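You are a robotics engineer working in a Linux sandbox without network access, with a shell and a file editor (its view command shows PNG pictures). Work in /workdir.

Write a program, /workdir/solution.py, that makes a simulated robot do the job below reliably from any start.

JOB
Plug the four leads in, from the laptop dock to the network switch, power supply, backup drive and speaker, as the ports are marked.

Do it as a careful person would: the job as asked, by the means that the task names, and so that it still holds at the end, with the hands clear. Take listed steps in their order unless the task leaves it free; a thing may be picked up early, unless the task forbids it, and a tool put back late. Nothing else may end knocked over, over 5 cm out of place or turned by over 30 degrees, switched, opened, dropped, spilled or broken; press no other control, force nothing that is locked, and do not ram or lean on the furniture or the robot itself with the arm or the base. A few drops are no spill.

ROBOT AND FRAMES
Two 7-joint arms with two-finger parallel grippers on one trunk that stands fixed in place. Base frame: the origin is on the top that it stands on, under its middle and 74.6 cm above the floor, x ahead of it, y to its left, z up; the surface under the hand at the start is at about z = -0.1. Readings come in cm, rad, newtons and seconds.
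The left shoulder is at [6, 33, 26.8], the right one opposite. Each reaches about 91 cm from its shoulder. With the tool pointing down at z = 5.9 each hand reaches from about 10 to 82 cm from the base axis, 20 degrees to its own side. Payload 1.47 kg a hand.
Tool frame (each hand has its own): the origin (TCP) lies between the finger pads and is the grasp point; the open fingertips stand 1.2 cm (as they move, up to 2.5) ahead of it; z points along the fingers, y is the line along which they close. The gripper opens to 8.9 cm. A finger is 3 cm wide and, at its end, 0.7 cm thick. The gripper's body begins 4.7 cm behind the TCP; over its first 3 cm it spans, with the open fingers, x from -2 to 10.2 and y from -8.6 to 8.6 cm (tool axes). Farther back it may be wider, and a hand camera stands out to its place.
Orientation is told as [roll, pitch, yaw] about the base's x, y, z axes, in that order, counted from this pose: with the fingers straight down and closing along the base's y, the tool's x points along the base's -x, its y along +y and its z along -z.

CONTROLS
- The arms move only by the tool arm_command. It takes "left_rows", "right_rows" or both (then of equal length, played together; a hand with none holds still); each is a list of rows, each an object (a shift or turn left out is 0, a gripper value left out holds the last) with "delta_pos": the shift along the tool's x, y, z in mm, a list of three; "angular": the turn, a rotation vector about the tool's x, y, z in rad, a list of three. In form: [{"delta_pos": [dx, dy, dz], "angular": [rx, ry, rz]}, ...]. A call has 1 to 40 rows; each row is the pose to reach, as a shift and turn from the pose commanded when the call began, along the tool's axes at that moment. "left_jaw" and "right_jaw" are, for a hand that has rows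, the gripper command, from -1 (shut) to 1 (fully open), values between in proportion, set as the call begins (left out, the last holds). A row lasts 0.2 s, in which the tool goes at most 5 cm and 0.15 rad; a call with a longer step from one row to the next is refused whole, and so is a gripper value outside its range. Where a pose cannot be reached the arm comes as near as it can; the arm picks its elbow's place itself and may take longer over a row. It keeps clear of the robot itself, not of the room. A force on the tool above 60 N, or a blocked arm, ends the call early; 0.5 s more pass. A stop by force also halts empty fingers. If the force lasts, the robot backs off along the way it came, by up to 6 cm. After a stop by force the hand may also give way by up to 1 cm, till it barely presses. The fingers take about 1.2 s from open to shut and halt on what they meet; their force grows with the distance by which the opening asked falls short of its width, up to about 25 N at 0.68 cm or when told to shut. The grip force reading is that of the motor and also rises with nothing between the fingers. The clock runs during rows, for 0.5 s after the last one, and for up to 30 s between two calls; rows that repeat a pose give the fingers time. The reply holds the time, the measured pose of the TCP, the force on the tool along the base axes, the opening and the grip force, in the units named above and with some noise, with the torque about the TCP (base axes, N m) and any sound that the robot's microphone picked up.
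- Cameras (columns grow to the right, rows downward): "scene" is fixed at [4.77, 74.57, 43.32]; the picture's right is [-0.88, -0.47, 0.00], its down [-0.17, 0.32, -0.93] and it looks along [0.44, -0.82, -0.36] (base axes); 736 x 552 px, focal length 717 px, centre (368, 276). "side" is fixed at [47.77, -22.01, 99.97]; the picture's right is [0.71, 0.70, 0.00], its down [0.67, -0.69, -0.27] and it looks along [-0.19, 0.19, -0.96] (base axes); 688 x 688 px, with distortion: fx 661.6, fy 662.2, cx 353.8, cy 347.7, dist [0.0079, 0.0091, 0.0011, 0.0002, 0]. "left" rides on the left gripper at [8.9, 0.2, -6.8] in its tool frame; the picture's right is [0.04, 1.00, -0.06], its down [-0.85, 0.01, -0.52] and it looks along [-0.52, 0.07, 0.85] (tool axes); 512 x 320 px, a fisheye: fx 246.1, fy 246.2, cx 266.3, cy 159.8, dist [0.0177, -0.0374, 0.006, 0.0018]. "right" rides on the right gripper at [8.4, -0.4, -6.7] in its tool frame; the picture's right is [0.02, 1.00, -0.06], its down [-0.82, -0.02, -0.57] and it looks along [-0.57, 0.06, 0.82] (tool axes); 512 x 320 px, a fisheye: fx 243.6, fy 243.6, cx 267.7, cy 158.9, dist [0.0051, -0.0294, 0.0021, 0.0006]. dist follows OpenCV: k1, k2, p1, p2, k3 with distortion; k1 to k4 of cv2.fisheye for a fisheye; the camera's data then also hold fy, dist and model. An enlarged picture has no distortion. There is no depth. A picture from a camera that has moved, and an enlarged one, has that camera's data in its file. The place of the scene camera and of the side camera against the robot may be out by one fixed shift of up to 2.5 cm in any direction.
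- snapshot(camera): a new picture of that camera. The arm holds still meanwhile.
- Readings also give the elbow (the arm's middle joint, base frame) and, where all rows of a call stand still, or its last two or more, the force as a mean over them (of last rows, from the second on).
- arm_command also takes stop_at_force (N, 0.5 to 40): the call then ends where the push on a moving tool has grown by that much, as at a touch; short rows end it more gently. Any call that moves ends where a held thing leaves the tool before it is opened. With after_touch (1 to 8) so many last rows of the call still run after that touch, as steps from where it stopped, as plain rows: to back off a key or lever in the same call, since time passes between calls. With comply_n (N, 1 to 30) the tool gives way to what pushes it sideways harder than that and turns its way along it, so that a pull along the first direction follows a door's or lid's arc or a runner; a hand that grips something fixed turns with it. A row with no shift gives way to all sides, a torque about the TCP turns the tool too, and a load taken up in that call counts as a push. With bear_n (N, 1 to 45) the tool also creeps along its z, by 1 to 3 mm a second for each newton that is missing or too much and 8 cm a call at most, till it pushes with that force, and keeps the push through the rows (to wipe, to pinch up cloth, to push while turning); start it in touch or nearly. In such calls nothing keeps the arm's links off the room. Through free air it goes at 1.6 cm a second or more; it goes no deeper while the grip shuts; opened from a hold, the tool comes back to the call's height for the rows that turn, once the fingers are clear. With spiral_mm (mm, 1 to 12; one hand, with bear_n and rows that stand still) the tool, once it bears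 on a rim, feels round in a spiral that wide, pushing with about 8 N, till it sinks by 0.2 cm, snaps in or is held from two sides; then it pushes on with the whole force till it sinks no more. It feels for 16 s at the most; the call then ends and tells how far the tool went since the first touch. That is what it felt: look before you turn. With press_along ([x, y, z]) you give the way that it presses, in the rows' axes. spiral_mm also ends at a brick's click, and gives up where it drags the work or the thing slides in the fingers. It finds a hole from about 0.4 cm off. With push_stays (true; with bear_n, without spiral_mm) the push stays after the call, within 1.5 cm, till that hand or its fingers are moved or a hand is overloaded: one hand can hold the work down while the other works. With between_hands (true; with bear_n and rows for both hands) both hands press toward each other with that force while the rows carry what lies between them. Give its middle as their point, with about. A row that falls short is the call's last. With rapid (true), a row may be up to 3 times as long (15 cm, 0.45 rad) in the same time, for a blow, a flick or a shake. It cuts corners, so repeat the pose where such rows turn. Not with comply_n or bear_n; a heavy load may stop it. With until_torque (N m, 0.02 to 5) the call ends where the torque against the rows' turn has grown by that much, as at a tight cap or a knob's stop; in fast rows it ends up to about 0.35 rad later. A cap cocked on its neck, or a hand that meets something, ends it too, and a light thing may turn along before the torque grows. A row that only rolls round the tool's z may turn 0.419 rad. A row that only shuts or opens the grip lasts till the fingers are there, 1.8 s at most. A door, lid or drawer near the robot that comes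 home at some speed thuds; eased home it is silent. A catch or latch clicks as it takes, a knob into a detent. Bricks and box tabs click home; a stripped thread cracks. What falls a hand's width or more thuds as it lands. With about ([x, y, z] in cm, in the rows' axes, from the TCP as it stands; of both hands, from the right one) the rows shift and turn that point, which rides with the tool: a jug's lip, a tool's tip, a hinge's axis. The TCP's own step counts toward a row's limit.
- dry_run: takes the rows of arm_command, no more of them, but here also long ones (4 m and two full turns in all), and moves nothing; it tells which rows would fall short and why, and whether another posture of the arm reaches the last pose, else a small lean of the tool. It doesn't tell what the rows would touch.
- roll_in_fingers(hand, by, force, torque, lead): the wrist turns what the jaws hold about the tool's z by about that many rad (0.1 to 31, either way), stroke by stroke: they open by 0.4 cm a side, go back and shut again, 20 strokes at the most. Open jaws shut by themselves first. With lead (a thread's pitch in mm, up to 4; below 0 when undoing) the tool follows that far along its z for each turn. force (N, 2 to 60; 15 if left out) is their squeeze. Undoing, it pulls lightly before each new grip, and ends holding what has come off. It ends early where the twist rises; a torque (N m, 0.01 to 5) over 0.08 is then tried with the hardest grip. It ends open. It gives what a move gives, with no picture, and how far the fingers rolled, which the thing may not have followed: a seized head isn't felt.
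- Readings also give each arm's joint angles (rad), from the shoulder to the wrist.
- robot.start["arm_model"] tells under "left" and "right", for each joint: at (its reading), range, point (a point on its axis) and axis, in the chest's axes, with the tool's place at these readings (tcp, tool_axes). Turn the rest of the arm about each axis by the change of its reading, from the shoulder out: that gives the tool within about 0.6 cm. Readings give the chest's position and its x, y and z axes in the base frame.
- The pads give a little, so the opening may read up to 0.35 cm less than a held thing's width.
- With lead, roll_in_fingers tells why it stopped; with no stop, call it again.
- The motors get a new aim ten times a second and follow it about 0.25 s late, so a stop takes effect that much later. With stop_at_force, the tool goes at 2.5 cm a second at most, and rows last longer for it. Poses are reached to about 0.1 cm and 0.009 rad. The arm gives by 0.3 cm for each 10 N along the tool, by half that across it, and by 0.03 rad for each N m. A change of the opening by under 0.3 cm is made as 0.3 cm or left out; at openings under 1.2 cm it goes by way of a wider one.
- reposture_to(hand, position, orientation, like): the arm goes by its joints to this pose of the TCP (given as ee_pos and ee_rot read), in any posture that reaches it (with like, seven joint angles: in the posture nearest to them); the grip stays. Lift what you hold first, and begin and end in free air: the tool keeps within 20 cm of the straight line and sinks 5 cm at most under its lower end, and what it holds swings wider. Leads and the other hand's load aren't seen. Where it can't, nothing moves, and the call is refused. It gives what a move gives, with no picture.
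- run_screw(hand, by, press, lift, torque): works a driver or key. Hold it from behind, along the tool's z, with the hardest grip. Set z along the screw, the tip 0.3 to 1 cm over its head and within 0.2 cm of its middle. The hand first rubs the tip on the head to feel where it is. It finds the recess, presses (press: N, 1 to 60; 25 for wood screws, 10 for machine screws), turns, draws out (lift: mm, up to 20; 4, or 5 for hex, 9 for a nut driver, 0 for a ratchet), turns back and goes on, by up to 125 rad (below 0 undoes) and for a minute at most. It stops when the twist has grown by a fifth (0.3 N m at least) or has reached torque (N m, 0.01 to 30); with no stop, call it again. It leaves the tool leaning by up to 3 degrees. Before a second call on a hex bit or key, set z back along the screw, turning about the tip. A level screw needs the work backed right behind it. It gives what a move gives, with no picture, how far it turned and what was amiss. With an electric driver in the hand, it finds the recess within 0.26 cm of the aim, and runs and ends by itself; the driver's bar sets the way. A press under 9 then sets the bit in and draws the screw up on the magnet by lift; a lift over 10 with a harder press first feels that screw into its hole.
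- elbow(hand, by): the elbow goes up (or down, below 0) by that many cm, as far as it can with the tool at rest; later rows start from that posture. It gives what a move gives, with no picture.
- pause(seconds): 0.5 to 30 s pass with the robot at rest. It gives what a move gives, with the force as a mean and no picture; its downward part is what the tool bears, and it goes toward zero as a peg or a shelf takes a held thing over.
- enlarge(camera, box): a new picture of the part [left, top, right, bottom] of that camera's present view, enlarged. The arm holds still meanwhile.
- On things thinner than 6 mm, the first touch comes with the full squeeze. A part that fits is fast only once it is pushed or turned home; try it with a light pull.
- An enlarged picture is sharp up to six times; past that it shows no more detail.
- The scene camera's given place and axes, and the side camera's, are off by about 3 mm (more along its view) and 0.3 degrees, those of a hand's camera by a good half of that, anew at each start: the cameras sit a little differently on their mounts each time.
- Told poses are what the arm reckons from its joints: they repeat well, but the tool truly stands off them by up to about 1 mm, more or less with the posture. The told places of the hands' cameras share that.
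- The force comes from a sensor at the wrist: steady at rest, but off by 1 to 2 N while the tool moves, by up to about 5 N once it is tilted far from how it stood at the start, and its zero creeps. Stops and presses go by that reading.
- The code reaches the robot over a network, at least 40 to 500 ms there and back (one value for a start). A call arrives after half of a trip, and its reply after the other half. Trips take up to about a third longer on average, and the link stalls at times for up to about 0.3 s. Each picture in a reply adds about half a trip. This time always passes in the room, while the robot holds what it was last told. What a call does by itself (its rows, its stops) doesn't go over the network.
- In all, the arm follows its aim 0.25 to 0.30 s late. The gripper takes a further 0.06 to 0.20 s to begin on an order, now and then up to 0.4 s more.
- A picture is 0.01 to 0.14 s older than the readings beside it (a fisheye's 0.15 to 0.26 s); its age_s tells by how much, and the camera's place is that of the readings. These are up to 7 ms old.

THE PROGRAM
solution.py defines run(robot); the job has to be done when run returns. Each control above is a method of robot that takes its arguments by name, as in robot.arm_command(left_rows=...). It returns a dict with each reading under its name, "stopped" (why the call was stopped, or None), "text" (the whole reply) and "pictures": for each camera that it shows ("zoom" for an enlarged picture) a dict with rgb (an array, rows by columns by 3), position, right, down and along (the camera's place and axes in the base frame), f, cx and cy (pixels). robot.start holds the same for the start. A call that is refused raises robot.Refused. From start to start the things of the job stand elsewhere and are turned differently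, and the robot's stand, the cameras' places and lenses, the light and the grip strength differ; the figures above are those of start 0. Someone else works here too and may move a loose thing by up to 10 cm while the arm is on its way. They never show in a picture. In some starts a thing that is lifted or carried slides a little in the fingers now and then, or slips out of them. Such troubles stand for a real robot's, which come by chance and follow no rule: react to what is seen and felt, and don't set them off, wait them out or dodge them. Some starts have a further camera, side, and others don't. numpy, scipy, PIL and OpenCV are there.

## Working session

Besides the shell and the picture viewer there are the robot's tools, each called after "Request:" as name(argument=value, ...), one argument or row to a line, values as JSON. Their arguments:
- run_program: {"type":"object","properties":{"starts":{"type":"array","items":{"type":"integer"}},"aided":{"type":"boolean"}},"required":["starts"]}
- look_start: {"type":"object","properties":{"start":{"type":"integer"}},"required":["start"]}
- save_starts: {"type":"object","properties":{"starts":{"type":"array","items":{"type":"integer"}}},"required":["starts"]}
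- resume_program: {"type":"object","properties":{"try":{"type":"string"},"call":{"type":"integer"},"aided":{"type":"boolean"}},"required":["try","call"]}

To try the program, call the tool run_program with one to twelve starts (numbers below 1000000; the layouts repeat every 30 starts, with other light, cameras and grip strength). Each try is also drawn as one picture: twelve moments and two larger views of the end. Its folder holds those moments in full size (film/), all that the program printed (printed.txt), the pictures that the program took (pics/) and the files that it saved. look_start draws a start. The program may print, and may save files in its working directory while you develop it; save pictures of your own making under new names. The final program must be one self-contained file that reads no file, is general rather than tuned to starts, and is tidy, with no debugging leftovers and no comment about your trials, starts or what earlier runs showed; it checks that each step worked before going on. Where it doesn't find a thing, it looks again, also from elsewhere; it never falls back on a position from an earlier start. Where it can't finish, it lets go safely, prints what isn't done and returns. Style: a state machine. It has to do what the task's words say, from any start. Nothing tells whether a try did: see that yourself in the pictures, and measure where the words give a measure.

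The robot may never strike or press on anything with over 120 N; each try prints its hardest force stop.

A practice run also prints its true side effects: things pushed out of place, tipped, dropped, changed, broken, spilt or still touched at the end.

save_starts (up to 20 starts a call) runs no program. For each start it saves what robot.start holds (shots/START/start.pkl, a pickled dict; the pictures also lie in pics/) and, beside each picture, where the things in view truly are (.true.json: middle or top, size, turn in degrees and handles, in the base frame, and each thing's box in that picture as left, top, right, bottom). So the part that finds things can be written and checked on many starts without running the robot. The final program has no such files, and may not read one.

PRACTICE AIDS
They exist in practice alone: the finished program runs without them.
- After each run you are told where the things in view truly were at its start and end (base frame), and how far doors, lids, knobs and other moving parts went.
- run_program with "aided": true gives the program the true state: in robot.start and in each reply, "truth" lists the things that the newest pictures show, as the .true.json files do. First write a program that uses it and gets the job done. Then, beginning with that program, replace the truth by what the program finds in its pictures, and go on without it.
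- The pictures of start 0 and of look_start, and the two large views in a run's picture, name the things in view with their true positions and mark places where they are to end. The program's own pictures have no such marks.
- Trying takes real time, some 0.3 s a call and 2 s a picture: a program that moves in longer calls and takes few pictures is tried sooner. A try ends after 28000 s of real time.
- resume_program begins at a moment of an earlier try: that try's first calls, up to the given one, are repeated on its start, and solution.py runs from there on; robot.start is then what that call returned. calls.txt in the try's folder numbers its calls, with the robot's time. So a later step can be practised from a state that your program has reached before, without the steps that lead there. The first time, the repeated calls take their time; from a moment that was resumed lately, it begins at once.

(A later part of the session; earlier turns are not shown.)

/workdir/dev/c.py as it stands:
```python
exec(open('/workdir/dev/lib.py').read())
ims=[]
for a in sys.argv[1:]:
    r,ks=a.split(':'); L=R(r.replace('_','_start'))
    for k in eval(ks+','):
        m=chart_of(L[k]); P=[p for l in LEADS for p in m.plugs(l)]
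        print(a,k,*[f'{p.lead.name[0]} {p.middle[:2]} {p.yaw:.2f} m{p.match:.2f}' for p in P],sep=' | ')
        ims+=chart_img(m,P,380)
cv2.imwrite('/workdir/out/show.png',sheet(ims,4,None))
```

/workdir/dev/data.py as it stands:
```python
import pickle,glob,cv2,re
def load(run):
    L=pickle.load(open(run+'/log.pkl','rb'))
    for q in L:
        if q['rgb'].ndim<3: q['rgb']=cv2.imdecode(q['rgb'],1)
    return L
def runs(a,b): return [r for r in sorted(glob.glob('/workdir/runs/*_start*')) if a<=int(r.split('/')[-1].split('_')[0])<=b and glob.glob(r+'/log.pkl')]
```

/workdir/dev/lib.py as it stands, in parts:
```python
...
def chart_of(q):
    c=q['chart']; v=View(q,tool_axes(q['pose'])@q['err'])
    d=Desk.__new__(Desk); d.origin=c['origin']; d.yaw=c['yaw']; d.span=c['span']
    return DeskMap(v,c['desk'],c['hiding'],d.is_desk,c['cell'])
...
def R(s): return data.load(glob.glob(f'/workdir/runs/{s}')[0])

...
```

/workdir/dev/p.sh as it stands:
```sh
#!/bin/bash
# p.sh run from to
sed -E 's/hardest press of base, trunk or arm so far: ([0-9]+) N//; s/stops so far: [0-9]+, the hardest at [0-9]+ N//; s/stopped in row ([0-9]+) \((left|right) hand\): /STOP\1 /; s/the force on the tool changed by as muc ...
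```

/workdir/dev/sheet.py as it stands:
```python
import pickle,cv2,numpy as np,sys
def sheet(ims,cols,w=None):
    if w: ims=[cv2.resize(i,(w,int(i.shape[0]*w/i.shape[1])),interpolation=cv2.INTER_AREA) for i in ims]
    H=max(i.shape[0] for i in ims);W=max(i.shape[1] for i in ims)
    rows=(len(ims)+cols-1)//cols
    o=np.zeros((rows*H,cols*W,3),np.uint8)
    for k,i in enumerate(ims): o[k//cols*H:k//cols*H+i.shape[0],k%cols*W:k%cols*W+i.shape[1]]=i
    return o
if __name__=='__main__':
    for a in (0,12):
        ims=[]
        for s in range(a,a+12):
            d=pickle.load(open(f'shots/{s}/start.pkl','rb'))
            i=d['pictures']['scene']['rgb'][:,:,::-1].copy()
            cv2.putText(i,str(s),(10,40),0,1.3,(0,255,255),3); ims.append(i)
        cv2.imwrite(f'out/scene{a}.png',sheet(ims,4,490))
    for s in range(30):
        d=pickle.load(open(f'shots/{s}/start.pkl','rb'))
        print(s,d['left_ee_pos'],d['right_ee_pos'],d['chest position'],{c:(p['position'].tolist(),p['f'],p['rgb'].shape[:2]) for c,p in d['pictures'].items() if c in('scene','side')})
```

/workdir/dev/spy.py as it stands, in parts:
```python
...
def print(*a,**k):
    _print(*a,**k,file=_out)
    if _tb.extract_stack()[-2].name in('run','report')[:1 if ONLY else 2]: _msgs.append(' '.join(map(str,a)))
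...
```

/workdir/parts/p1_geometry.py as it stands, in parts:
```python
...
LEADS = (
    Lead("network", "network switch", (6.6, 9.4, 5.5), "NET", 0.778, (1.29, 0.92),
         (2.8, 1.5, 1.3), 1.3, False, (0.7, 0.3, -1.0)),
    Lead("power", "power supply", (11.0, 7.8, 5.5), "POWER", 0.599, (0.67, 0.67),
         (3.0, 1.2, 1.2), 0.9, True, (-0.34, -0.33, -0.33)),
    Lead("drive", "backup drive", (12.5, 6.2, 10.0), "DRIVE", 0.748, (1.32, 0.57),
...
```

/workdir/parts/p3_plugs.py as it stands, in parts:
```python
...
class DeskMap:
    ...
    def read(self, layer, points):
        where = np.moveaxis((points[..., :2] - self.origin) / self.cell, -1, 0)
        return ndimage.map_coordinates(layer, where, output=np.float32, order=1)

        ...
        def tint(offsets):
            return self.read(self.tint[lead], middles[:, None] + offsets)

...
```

View /workdir/out/show.png

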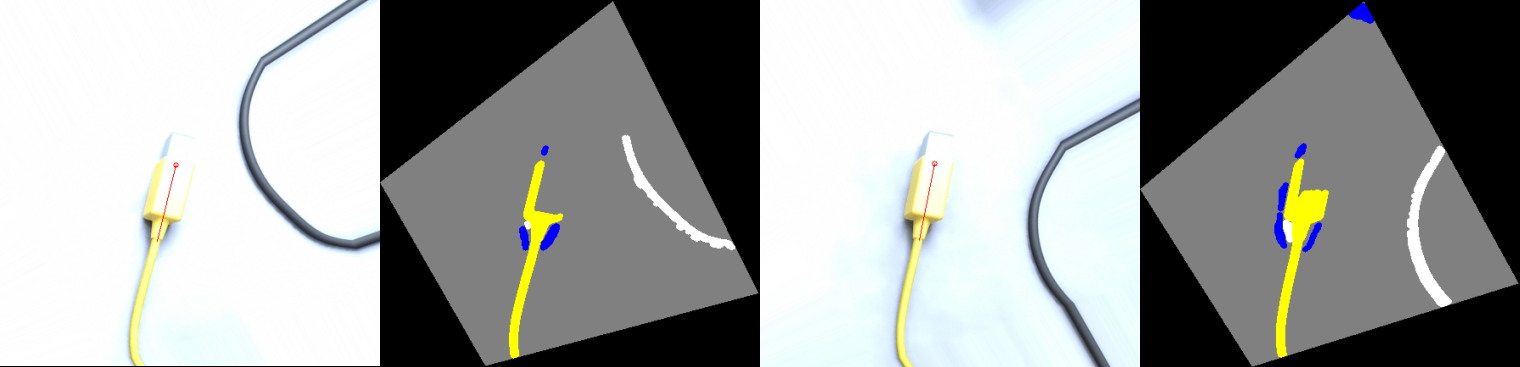

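```bash
cd /workdir && cat > /tmp/m.py <<'E'
exec(open('/workdir/dev/lib.py').read())
for r,ks in(('052_start239',(81,103,118,43,52)),('051_start233',(32,)),('052_start232',(50,51))):
  L=R(r)
  for k in ks:
    if 'chart' not in L[k]: continue
    m=chart_of(L[k]); o=[]
    for l in LEADS:
        if l.is_black: continue
        lab,n=ndimage.label(m.mask[l])
        o+=['%s %.1f:%.2f'%(l.name[0],(lab==i).sum()*m.cell**2,np.percentile(m.tint[l][lab==i],90)) for i in range(1,n+1) if (lab==i).sum()*m.cell**2>.3][:5]
    print(r,k,o)
E
python /tmp/m.py; dev/p.sh 052_232 151 166 | cut -c1-135; python dev/c.py 052_232:50,51 | cut -c1-150
```

```text
052_start239 81 ['n 5.0:1.01', 'd 0.6:0.50', 'd 0.4:0.49']
052_start239 103 ['n 6.5:1.11', 'd 0.4:0.36', 'd 0.6:0.38', 'd 0.4:0.43', 'd 0.6:0.45']
052_start239 118 ['n 4.7:0.99']
052_start239 43 ['n 13.8:1.18', 'n 1.0:0.56', 'n 2.1:0.49', 'd 2.4:0.69', 'd 12.1:0.76', 'd 8.8:0.77', 's 7.8:0.56', 's 4.7:0.45']
052_start239 52 ['n 13.4:1.20', 'n 0.6:0.57', 'n 0.8:0.42', 'n 0.5:0.35', 'd 4.9:0.71', 'd 8.6:0.69', 'd 8.2:0.76', 's 7.7:0.52', 's 5.8:0.44']
051_start233 32 ['n 5.8:1.22']
052_start232 50 ['n 4.5:0.96', 'n 2.5:0.82', 'd 2.2:0.99', 'd 0.4:0.31', 's 5.7:0.59']
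052_start232 51 ['n 1.5:0.99', 'd 0.3:0.38', 'd 0.8:0.36']
 pic | 50
 143 l [55.03 32.49 18.28] [-0. -0. 0.02] [ 0.3 -0.2 -0.2] 8.87 E44 J1.4,-1.5
 pic | 51
 145 l [47.68 16.2 26.27] [-0. -0. 0.01] [ 0.5 0. -0.4] 8.87 E36 J1.4,-1.6
 pic | 52
 147 l [47.65 17.28 26.27] [0.01 0. 0.01] [ 0.3 -0.2 -0.6] 8.87 E37 J1.4,-1.6
 pic | 53
 149 l [28.92 38.99 27.98] [-0. 0. 0.01] [ 0.3 -0.3 0.1] 8.87 E54 J2.3,-1.5
 150 r [42.34 -6.02 25.57] [0. 0. 0.02] [-0.4 -0.4 -0.2] 8.87 E-12 J1.4,-1.6
 pic | 54
 152 r [ 24.89 -22.99 27.93] [-0. -0. 0.] [ 0.3 0. -0.2] 8.87 E-19 J2.3,-1.4
 153 l [41.29 40.22 25.84] [ 0. -0. 0.02] [-0.2 -0.4 -0.3] 8.87 E51 J1.9,-1.5
 pic | 55
== follow_cord call 154 t 278 pic 56 network laptop dock
 155 l [41.38 32.23 22.88] [ 0. -0. 0.01] [ 0.5 0.1 -0.3] 8.87 E47 J2.0,-1.3
 157 l [47.32 12.93 22.9 ] [-0. 0. 0.01] [ 0.1 -0.1 -0.5] 8.87 E34 J1.4,-1.5
052_232:50,51 | 50 | p [46.6   9.49] -1.65 m0.68 | s [42.68 -1.17] -0.98 m0.91
052_232:50,51 | 51 | p [63.19 31.81] 2.95 m0.73
```

View /workdir/out/show.png

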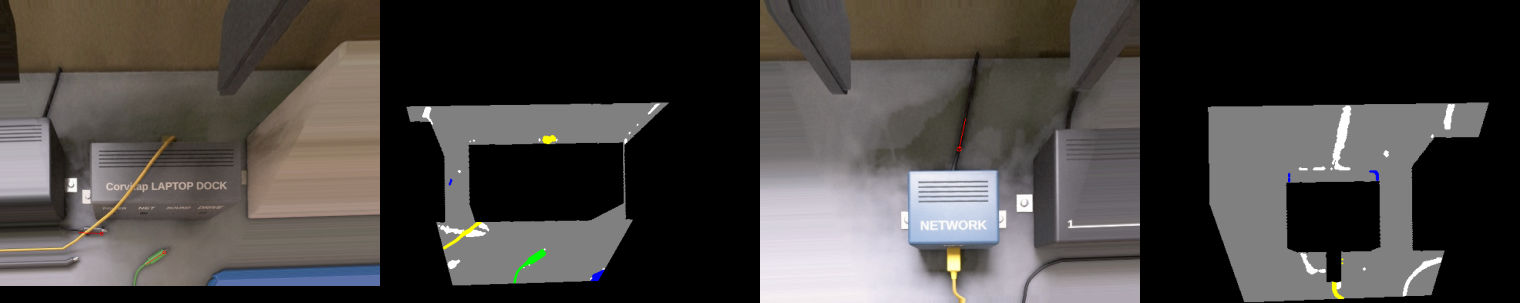

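```bash
cd /workdir && wc -l parts/*.py && cat parts/p6_job.py
```

```text
  222 parts/p1_geometry.py
  147 parts/p2_ports.py
  249 parts/p3_plugs.py
  188 parts/p4_hand.py
  177 parts/p5_desk.py
  542 parts/p6_job.py
 1525 total
# -------------------------------------------------------------------- the job

class State(Enum):
    GET_READY = auto()
    READ_PORTS = auto()
    TAKE_STOCK = auto()
    FIND_PLUG = auto()
    FOLLOW_CORD = auto()
    GAUGE_PORT = auto()
    CHECK_BELOW = auto()
    SIGHT_PLUG = auto()
    FREE_PLUG = auto()
    PICK = auto()
    CARRY = auto()
    ENTER_PORT = auto()
    PUSH_HOME = auto()
    CHECK_SEAT = auto()
    REGRIP = auto()
    RECOVER = auto()
    WITHDRAW = auto()
    DONE = auto()


TRIES = 8                   # for a port, in each round
ROUNDS = 3
PLAY = 1.0                  # of the open fingers round what they take
SKIM = 0.06                 # the fingers lengthen by this as they shut
ENTERED = 0.55              # a tip's depth from which it is surely in the port
OVER_CORDS = 6.0            # a hand's height over the desk at which it clears the plugged cords
FREE_AIR = 18.0             # a hand's height from which its arm may swing
TOUCH = 3.5
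GENTLE_PUSH = 10
PUSHES = 18, 26, 34, 42
# Where to look for a plug: before its port and toward the lead's other port; the camera's slant and distance.
LOOKOUTS = ((10, 4, 0.3, 33), (2, 2, 0.1, 33), (22, 6, 0.15, 33), (-10, 0, 0.4, 24), (-6, 0, 0.3, 26),
            (6, 15, 0.1, 33), (9, -8, 0.2, 33))


class Job:
    """The state machine: each state is a method that returns the next state."""

    def __init__(self, robot):
        self.robot = robot
        self.hands = [Hand(robot, name) for name in ("left", "right")]
        self.hand = self.hands[0]       # the one at work; the other rests
        self.desk = None
        self.port = self.plug = self.grip = None        # those being worked with
        self.taken_at = None            # the pose in which the hand took what it holds
        self.awkward = []               # places at which taking a plug failed
        self.mistaken = []              # places at which a closer look showed no plug
        self.unchecked = []             # ports to be looked at
        self.brought_forward = []       # leads that lay in another one's way
        self.round = 1

    def run(self):
        state = State.GET_READY
        while state is not State.DONE:
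            try:
                state = getattr(self, state.name.lower())()
            except (Setback, self.robot.Refused) as trouble:
                print(f"{state.name.lower()}: {trouble}")
                state = self.after_setback(state)
        self.report()

    def after_setback(self, state):
        if state is State.WITHDRAW:
            return State.DONE
        if self.desk is None:
            return State.WITHDRAW
        return State.TAKE_STOCK if state is State.RECOVER else State.RECOVER

    def report(self):
        if self.desk is None:
            print("Not done: the ports were not found, so no lead is plugged in.")
            return
        for port in self.desk.ports:
            if not port.plugged:
                print(f"Not done: the {port.lead.name} lead is not plugged into the {port.device}.")

    # ---- moving the hands

    def use(self, hand, posture=FOLDED):
        """Put a hand to work in this posture, once the one that was at work is at rest."""
        if hand is not self.hand or posture is not hand.posture:
            if not self.travel(self.hand.rest) and self.hand.pose[2] < FREE_AIR:
                raise Setback(f"the {self.hand.name} hand did not get out of the way")
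            self.hand.take_posture(FOLDED)
            self.hand = hand
            hand.take_posture(posture)
        return hand

    def nearest_hands(self, *points):
        return sorted(self.hands, key=lambda hand: max(level_distance(points, SHOULDERS[hand.name])))

    def choose_hand(self, *poses):
        """Put the nearest hand that reaches these poses to work; False if neither does."""
        hands = self.nearest_hands(*poses)
        postures = [FOLDED, UNFOLDED] if min(stretch(hand, poses[0]) for hand in hands) > -3 else [FOLDED]
        return any(self.use(hand, posture).reaches(*poses) for posture in postures for hand in hands)

    def travel(self, pose, opening=FULL_OPENING):
        """Take the empty hand to a pose, or as near as it gets.  An arm that lags behind sets out anew."""
        hand = self.hand
        for _ in range(3):
            start = hand.pose
            points = hand_points(FULL_OPENING) if min(opening, hand.opening) > 8 else opening_hand()
            way = self.desk.route(start, pose, points) if self.desk else [pose]
            if hand.move(*way, opening=opening):
                return True
            if hand.stopped or hand.is_at(start):
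                break
        return False

    def look_from(self, point, yaw, slant, distance):
        """Bring the camera over a point; where that is out of reach, it looks from farther back."""
        hand, desk = self.hand, self.desk
        if desk.behind_dock(point) > 0:         # what lies there shows only along the backs of the devices
            point = point + (1.5 - desk.behind_dock(point)) * ahead(desk.yaw)
            yaw = desk.yaw + np.copysign(np.pi / 2, SHOULDERS[hand.name][1]) * (-1 if hand.posture is FOLDED else 1)
        lean = max(slant - 0.55, 0)
        poses = [desk.viewpoint(hand, point, yaw, slant + back, distance, lean + back) for back in (0, 0.15, 0.3)]
        self.travel(next((pose for pose in poses if hand.posture is UNFOLDED or stretch(hand, pose) < 0), poses[-1]))

    def straddle(self, pose, width):
        """Lower the fingers to this pose, astride something of that width."""
        if not self.travel(self.desk.room_over(pose, 3), width + PLAY):
            raise Setback("the hand did not get over the lead")
        self.hand.set_opening(width + PLAY)
        return self.hand.move(pose, step=0.24, guard=2 * TOUCH)

    def shut_on(self, narrowest, widest):
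        self.hand.set_opening(0)
        self.taken_at = self.hand.pose
        if not narrowest < self.hand.opening < widest:
            raise Setback(f"the fingers shut to {self.hand.opening} cm")

    def reach_down(self, pose, width, leeway=0.2):
        """Set the fingers on the desk at this pose, or within the leeway of it, astride something of that width."""
        hand = self.hand
        if self.straddle(shifted(pose, 0.7 * UP), width):
            hand.move(shifted(pose, -0.6 * UP), step=0.1, guard=TOUCH)
        over_desk = hand.pose[2] + SKIM - pose[2]
        if over_desk > leeway:
            raise Setback("the fingers came down on something")
        if over_desk < CORD_RADIUS:
            self.desk.felt(self.desk.height + over_desk)
        hand.shift(SKIM * UP)

    def pinch(self, hold):
        """A plug's body is tall enough to be pinched even where a finger stands on a cord."""
        self.awkward.append(from_tool(hold.pose, FINGERTIPS))
        if hold.length:
            self.reach_down(hold.pose, hold.width)
            self.shut_on(0.1, hold.width + 0.45)
        else:
            self.reach_down(hold.pose, hold.width, leeway=0.58)
            self.shut_on(hold.plug.lead.body[2] - 0.3, hold.width + 0.55)

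    def hand_with_plug(self):
        return np.vstack([hand_points(self.plug.lead.body[1]), to_tool(self.taken_at, plug_points(self.plug))])

    def lay_down(self, hold, place):
        hand, (over, last) = self.hand, hold.laying(place)
        points = hand_points(hold.width) if hold.length else self.hand_with_plug()
        hand.move(*self.desk.route(hand.pose, over, points, OVER_CORDS), last, step=0.5, guard=8)
        if np.linalg.norm(hand.pose[:3] - last[:3]) > 2:
            raise Setback(f"the {place.lead.name} lead caught on the way")
        self.release()
        self.awkward.clear()

    def release(self):
        """Open the fingers a little and draw them out upward, till they have room to open fully."""
        hand = self.hand
        if self.taken_at is not None:
            hand.set_opening(hand.opening + PLAY + 0.2)
            self.taken_at = None
        for _ in range(4):
            least = 5 if hand.pose[2] < self.desk.height + 8 else 0
            if hand.move(self.desk.room_over(hand.pose, least), step=0.5, guard=10) or not hand.stopped:
                break
            hand.shift(2 * ahead(bearing(hand.force)), step=0.3, guard=6)       # slacken a cord that a finger caught

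    # ---- the states

    def get_ready(self):
        """Fold both wrists over.  The right arm first swings inward, for its elbow may stand close to a wall."""
        left, right = self.hands
        left.take_posture(UNFOLDED)
        right.move(make_pose([38, 2, 32], 0.0))
        right.take_posture(UNFOLDED)
        for hand in self.hands:
            hand.take_posture(FOLDED)
            hand.calibrate()
        return State.READ_PORTS

    def read_ports(self):
        """Go along the row of devices until both ports of every lead are read."""
        ports = []

        def row_at(y):
            mouths = np.array([port.mouth for port in ports])
            if len(ports) < 2 or np.ptp(mouths[:, 1]) < 8:
                return 45.0
            return np.clip(np.polyval(np.polyfit(mouths[:, 1], mouths[:, 0], 1), y), 33, 58)

        for y in (-7, -24, 12, 32, 50, 41, 22, 3, -16, -25, -2):
            hand = self.use(self.hands[y < 0])
            self.travel(make_pose([row_at(y) - 7, y, 19.5], 0.0, 0.15))
            for aside in (y - 11, y, y + 11):
                for port in find_ports(hand.look([row_at(aside), aside, 3.5], 8)):
                    rivals = [p for p in ports if level_distance(p.mouth, port.mouth) < 3]
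                    if all(port.match > rival.match for rival in rivals):
                        ports = [p for p in ports if p not in rivals] + [port]
            pairs = [sorted((p for p in ports if p.lead is lead), key=lambda p: -p.match)[:2] for lead in LEADS]
            if all(len(pair) == 2 for pair in pairs):
                self.desk = Desk(pairs)
                return State.TAKE_STOCK
        raise Setback("not all ports could be read")

    def waiting(self):
        return [port for port in self.desk.ports if not port.plugged and port.tries < TRIES * self.round]

    def take_stock(self):
        """Go on with the leads.  All ports are looked over after each round, and when a plug is heard to pop out."""
        along_the_row = sorted(self.desk.ports, key=lambda port: port.mouth[1])
        for hand in self.hands:
            if "pop" in hand.heard:
                hand.heard.clear()
                self.unchecked = along_the_row
        if self.unchecked:
            self.port = self.unchecked.pop(0)
            return State.CHECK_SEAT
        if self.waiting():
            return State.FIND_PLUG
        if self.round == ROUNDS or self.round > 1 and all(port.plugged for port in along_the_row):
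            return State.WITHDRAW
        self.round, self.unchecked = self.round + 1, along_the_row
        return State.TAKE_STOCK

    def lookouts(self, lead):
        """Spots to search, and how to look: before the lead's ports, then among the devices and farther off."""
        first, second = (port.mouth for port in sorted(self.desk.ends(lead), key=lambda port: port.plugged))
        across = unit(second - first)
        for before, inward, slant, distance in LOOKOUTS:
            for mouth in (first + inward * across, second - inward * across):
                yield self.desk.before(mouth, before), slant, distance

    def survey(self, spot, slant=0.2, distance=30):
        self.use(self.nearest_hands(spot)[0], UNFOLDED if self.desk.behind_dock(spot) > 0 else FOLDED)
        self.look_from(spot, self.desk.yaw, slant, distance)
        return self.desk.chart(self.hand, spot, 15)

    def loose_plugs(self, lead, chart):
        """The lead's plugs that lie in the chart, each checked in a picture of its own."""
        desk, found = self.desk, []
        for guess in chart.plugs(lead)[:4]:
            is_mains = desk.local(guess.middle)[0] > 6 and lead.is_black
            if not is_mains:
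                found += desk.chart(self.hand, guess.along(-0.8), 5.5).plugs(lead)
        for plug in found:
            plug.match -= 0.1 * sum(level_distance(plug.middle, place) < 1.5 for place in self.mistaken)
        return [plug for plug in found if plug.match > LIKELY]

    def find_plug(self):
        """Take the next lead that is not in yet, and choose one of its plugs and the port for it."""
        waiting = self.waiting()
        lead = waiting[0].lead
        waiting[0].tries += 1
        ports = [port for port in self.desk.ends(lead) if not port.plugged]
        plugs = []
        for count, lookout in enumerate(self.lookouts(lead), 1):
            with suppress(Setback):     # not every lookout has room for the hand
                plugs = distinct(plugs + self.loose_plugs(lead, self.survey(*lookout)))[:len(ports)]
            if sum(plug.match > SURE for plug in plugs) >= (len(ports) if count < 4 else 1):
                break
        if not plugs:
            self.take_up(waiting[0])
            return State.FOLLOW_CORD
        pairs = min((list(zip(order, plugs)) for order in permutations(ports)),
                    key=lambda pairs: sum(level_distance(port.mouth, plug.middle) ** 2 for port, plug in pairs))
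        pairs.sort(key=lambda pair: (pair[0] not in waiting, pair[1].match <= SURE, ports.index(pair[0])))
        self.take_up(*pairs[0])
        return State.GAUGE_PORT

    def take_up(self, port, plug=None):
        self.port, self.plug, self.grip = port, plug, self.desk.grip_for(port, GRIPS, 0.3)

    def follow_cord(self):
        """A hidden plug must be where the cord from the other plug goes out of sight."""
        lead = self.port.lead
        start = next((plug_at(port) for port in self.desk.ends(lead) if port.plugged), None)
        for _ in range(5 if start else 0):
            cord = self.survey(self.desk.under(start.along(-8))).cord(start)
            if len(cord) < 14:
                break
            start, self.plug = plug_ending(lead, cord[-10], cord[-6]), plug_ending(lead, cord[-1], cord[-5])
        if self.plug is None:
            raise Setback(f"no loose {lead.name} plug is to be seen")
        return State.FREE_PLUG

    def room_for_fingers(self):
        return self.desk.clearance(self.grip.pose(self.plug), hand_points(self.plug.lead.body[1] + PLAY))

    def gauge_port(self):
        """Choose the hand, and measure the port from near by with that hand's own camera."""
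        port, plug = self.port, self.plug
        if (self.room_for_fingers() < 0 or abs(wrap(plug.yaw - port.yaw)) > 2.0
                or not self.choose_hand(self.grip.pose(plug), self.desk.seated_pose(port, self.grip))):
            return State.FREE_PLUG
        for turned in (0.0, 0.4, -0.4):
            self.look_from(port.mouth, port.yaw + turned, 0.72, 19)
            near = [seen for seen in find_ports(self.hand.look(port.mouth + UP, 4))
                    if seen.lead is port.lead and np.linalg.norm(seen.mouth - port.mouth) < 1.5]
            if near:
                port.mouth[:2] = near[0].mouth[:2]
                break
        return State.CHECK_BELOW

    def check_below(self):
        """A lead with a plug on the desk below this port goes first, or it would be boxed in."""
        below = self.desk.before(self.port.mouth, 3)
        others = {port.lead for port in self.waiting()} - {self.port.lead, *self.brought_forward}
        chart = others and self.desk.chart(self.hand, below, 7)
        for lead in LEADS:
            if lead in others and any(plug.match > SURE and level_distance(plug.middle, below) < 4
                                      for plug in chart.plugs(lead)):
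                self.brought_forward.append(lead)
                self.desk.ports.sort(key=lambda port: port.lead is not lead)
                return State.FIND_PLUG
        return State.SIGHT_PLUG

    def close_up(self):
        """Find the chosen plug anew from near by, for it may have been moved.  Glare calls for other angles."""
        sightings = []
        for turned, slant in ((0, 0.25), (0, 0.25), (0, 0.55), (0.8, 0.45), (-0.8, 0.45)):
            last = self.plug
            yaw = self.desk.yaw + np.clip(wrap(last.yaw - self.desk.yaw) + turned, -1.2, 1.2)
            self.look_from(last.middle, yaw, slant, 18)
            chart = self.desk.chart(self.hand, last.along(-0.8), 5.5)
            plugs = chart.plugs(last.lead)
            if not plugs:
                continue
            self.plug = max(plugs, key=lambda plug: plug.match - 0.05 * level_distance(plug.middle, last.middle))
            if level_distance(self.plug.middle, last.middle) < 1.5 and abs(wrap(self.plug.yaw - last.yaw)) < 0.4:
                sightings.append((self.plug, chart))
                if self.plug.match > SURE:
                    break
        if not sightings:
            self.mistaken.append(self.plug.middle)
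            raise Setback(f"the {self.plug.lead.name} plug is not where it was seen")
        self.plug, chart = max(sightings, key=lambda sighting: sighting[0].match)
        return chart

    def sight_plug(self):
        """Go on to take the plug only if the fingers have room beside it."""
        chart = self.close_up()
        plug, half = self.plug, self.plug.lead.body[1] / 2
        tips = from_tool(self.grip.pose(plug), FINGERTIPS)
        if (self.room_for_fingers() < 0.35
                or chart.clutter(plug.lead, tips, plug.yaw, FINGER_HALF + 0.1, half + 1.35, own=half + 0.45) > 0.4
                or any(level_distance(plug.middle, place) < 1.0 for place in self.awkward)):
            return State.FREE_PLUG
        return State.PICK

    def holds(self, chart, cord):
        """The ways to pinch the plug or its cord that have room, the most promising first."""
        plug = self.plug
        holds = [Hold(plug, grip.pose(plug)) for grip in MOVING_GRIPS if plug.match]
        for k in range(3, min(len(cord) - 3, 36)):
            yaw = bearing(cord[k - 3] - cord[k + 3])
            pose = make_pose(cord[k - 2:k + 3].mean(0) + UP * FINGER_END, yaw if abs(yaw) < 2.0 else wrap(yaw + np.pi))
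            holds.append(Hold(plug, pose, level_distance(plug.middle, plug.tail) + k * CORD_STEP))

        def cost(hold):
            tips = from_tool(hold.pose, FINGERTIPS)
            footprint = np.array([FINGER_HALF, (hold.width + PLAY) / 2 + FINGER_THICK])
            clutter = sum(chart.clutter(plug.lead, tips, hold.pose[5], *footprint + rim, hold.width / 2 + 0.5, dark=0.7)
                          for rim in (0.1, 0.4))
            failures = sum(level_distance(tips, place) < 1.5 for place in self.awkward)
            return hold.length + (30 if hold.length else 5) * clutter + 15 * failures

        return sorted((hold for hold in holds if abs(hold.pose[5]) < 2.2
                       and self.desk.clearance(hold.pose, hand_points(hold.width + PLAY)) > 0.4), key=cost)

    def free_place(self, chart, cord, hold):
        """Where to lay the plug: bare desk before its port, within the reach of its cord."""
        plug, desk = self.plug, self.desk
        tied = any(port.plugged for port in desk.ends(plug.lead))
        slack = 0.85 * (len(cord) * CORD_STEP - max(hold.length - 2.4, 0))
        front = desk.before(self.port.mouth, 10) + UP * plug.lead.body[2] / 2
        least = min(3.5 + 1.5 * self.port.moves, 8)

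        def cost(place):
            moved = level_distance(place.middle, plug.middle)
            strain = level_distance(place.along(-max(hold.length, 2.4) - 1.5), cord[-1]) - slack
            unpulled = abs(wrap(place.yaw - bearing(plug.middle - place.middle)))       # a cord cannot push
            return (6 * chart.clutter(plug.lead, place.middle, place.yaw, 3.2, 3.2, dark=0.3)
                    + 6 * (1 - chart.read(chart.seen, place.middle[None])[0]) + 3 * tied * max(strain, 0)
                    + 3 * max(least - moved, 0) + 0.3 * moved + 0.4 * level_distance(place.middle, front)
                    + hold.length * (0.3 * unpulled + 0.02 * moved) + 3 * cramp(self.grip.pose(place))
                    + abs(wrap(place.yaw - plug.yaw)) + 1.5 * abs(place.yaw - desk.yaw))

        places = [Plug(plug.lead, front + [-before, aside, 0] @ level_axes(desk.yaw), desk.yaw + turned, 1)
                  for before in range(-3, 12, 2) for aside in range(-10, 13, 2)
                  for turned in (-1.2, -0.8, -0.4, 0, 0.5)]
        for place in sorted(places, key=cost):
            if all(desk.clearance(pose, hand_points(3.0)) > 1.3 for pose in (self.grip.pose(place), *hold.laying(place))):
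                return place
        raise Setback(f"there is no room to lay the {plug.lead.name} plug")

    def free_plug(self):
        """Move a plug that cannot be taken as it lies to a free place, by its body or its cord."""
        is_behind = self.desk.behind_dock(self.plug.middle) > 0
        chart = self.survey(self.plug.along(0 if is_behind else -4))
        doubt = 1.0 if self.plug.match else 5.0
        self.plug = next((plug for plug in chart.plugs(self.plug.lead)
                          if level_distance(plug.middle, self.plug.middle) < doubt), self.plug)
        cord = chart.cord(self.plug)
        holds = self.holds(chart, cord)
        for posture, hand, hold in product((FOLDED, UNFOLDED), self.nearest_hands(self.plug.middle), holds):
            if self.use(hand, posture).reaches(hold.pose):
                place = self.free_place(chart, cord, hold)
                if hand.reaches(hold.pose, *hold.laying(place)):
                    self.pinch(hold)
                    self.port.moves += 1
                    self.lay_down(hold, place)
                    return State.TAKE_STOCK
        self.mistaken.append(self.plug.middle)
        raise Setback(f"there is no room to take the {self.plug.lead.name} lead")

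    def pick(self):
        plug, width = self.plug, self.grip.width(self.plug.lead)
        self.awkward.append(plug.middle)
        self.reach_down(self.grip.pose(plug), max(width, 1.0))
        self.shut_on(width - 0.13, width + 0.17)
        self.awkward.pop()
        return State.CARRY

    def carry(self):
        """Bring the plug's tip before the port."""
        hand, port, plug = self.hand, self.port, self.plug
        goal = shifted(self.desk.seated_pose(port, self.grip), -(port.lead.tip + 0.8) * ahead(port.yaw))
        if not hand.move(*self.desk.route(hand.pose, goal, self.hand_with_plug()), step=1.0, guard=8):
            raise Setback(f"the {plug.lead.name} plug did not get to its port")
        hand.move(goal)
        if hand.opening < self.grip.width(plug.lead) - 0.25:
            raise Setback(f"the {plug.lead.name} plug slipped from the fingers")
        return State.ENTER_PORT

    def tip(self):
        """The tip of the held plug, in the tool's frame."""
        port = self.port
        return to_tool(self.desk.seated_pose(port, self.grip), port.mouth + port.lead.tip * ahead(port.yaw))

    def depth(self):
        return (from_tool(self.hand.pose, self.tip()) - self.port.mouth) @ ahead(self.port.yaw)

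    def back_out(self, why):
        port = self.port
        outside = shifted(self.desk.seated_pose(port, self.grip), -(port.lead.tip + 1.0) * ahead(port.yaw))
        self.hand.move(outside, step=0.2, guard=35)
        raise Setback(f"the {port.lead.name} plug {why}")

    def enter_port(self):
        """Feel the tip into the port."""
        hand, inward, tip = self.hand, ahead(self.port.yaw), self.tip()
        hand.heard.discard("snap")
        hand.move(shifted(self.desk.seated_pose(self.port, self.grip), 0.3 * inward), step=0.1, guard=TOUCH)
        hand.ease_in(GENTLE_PUSH * inward, tip)
        found = "snap" in hand.heard or self.depth() > ENTERED or hand.feel_for_hole(GENTLE_PUSH * inward, tip)
        if not found and self.depth() < ENTERED:
            self.back_out("did not find its port")
        return State.PUSH_HOME

    def push_home(self):
        """Push ever harder until the plug snaps in.  Rocking it frees a plug that is held askew."""
        hand, port, grip = self.hand, self.port, self.grip
        inward, tip = ahead(port.yaw), self.tip()

        def can_push():
            return grip.is_firm and hand.opening > 0.4 and self.depth() < port.lead.tip + 1.0

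        if not grip.is_firm and "snap" not in hand.heard and self.depth() < port.lead.tip - 0.7:
            hand.press(GENTLE_PUSH * inward, tip, rock=grip.rock)
        for force in PUSHES:
            if not can_push():
                break
            hand.press(force * inward, tip)
            if force > PUSHES[0] and can_push() and "snap" not in hand.heard and not port.plugged:
                hand.press((force - 8) * inward, tip, rock=grip.rock)
            if "snap" in hand.heard or port.plugged and force > port.push:
                port.push = force
                break
        hand.shift(0.6 * inward, step=0.06, guard=TOUCH)        # the last bit; after its stop the arm eases off
        port.plugged |= "snap" in hand.heard
        if grip in SECOND_GRIPS and not port.plugged:
            self.back_out("did not go home")
        self.release()
        return State.TAKE_STOCK if grip in SECOND_GRIPS else State.CHECK_SEAT

    def check_seat(self):
        """Look at a port from above.  A plug counts as home only if it has both felt and looked so."""
        port, home = self.port, plug_at(self.port)
        if level_distance(port.mouth, self.hand.pose) > 6:
            self.use(self.nearest_hands(port.mouth)[0])
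        self.look_from(home.middle, port.yaw, 0.25, 18)
        standoff = self.desk.chart(self.hand, home.along(-1.5), 5.0, port).standoff(home)
        if standoff is None and not port.plugged or standoff is not None and standoff < 0.22 and port.plugged:
            return State.TAKE_STOCK
        self.plug = plug_at(port, standoff or 0.0)
        return State.REGRIP

    def regrip(self):
        """Take a plug that sits in its port by the boot, where the fingers can push on its shoulders."""
        port, (length, width, _) = self.port, self.port.lead.body
        self.grip = self.desk.grip_for(port, SECOND_GRIPS, 1.2)
        behind = self.plug.front - port.mouth - (length + 0.15 - self.grip.gap) * ahead(port.yaw)
        taking = shifted(self.desk.seated_pose(port, self.grip), behind)
        if not self.choose_hand(taking) or not self.straddle(taking, width):
            raise Setback(f"the hand did not get round the {port.lead.name} plug")
        was_plugged, port.plugged = port.plugged, False
        self.shut_on(0.2, width + 0.2)
        port.plugged = was_plugged
        self.taken_at = shifted(taking, -6 * ahead(port.yaw) - 1.6 * UP)
        return State.ENTER_PORT

    def recover(self):
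        """Lay down what the hand holds where it was taken, and lift the hand clear."""
        hand = self.hand
        if self.taken_at is not None and hand.opening > 0.2 and hand.pose[2] > self.taken_at[2] + 0.5:
            way = self.desk.route(hand.pose, shifted(self.taken_at, 0.2 * UP), hand_points(2.0), OVER_CORDS)
            hand.move(*way, step=1.0, guard=6)
        self.release()
        return State.TAKE_STOCK

    def withdraw(self):
        self.travel(self.hand.rest)
        return State.DONE


def run(robot):
    Job(robot).run()
```

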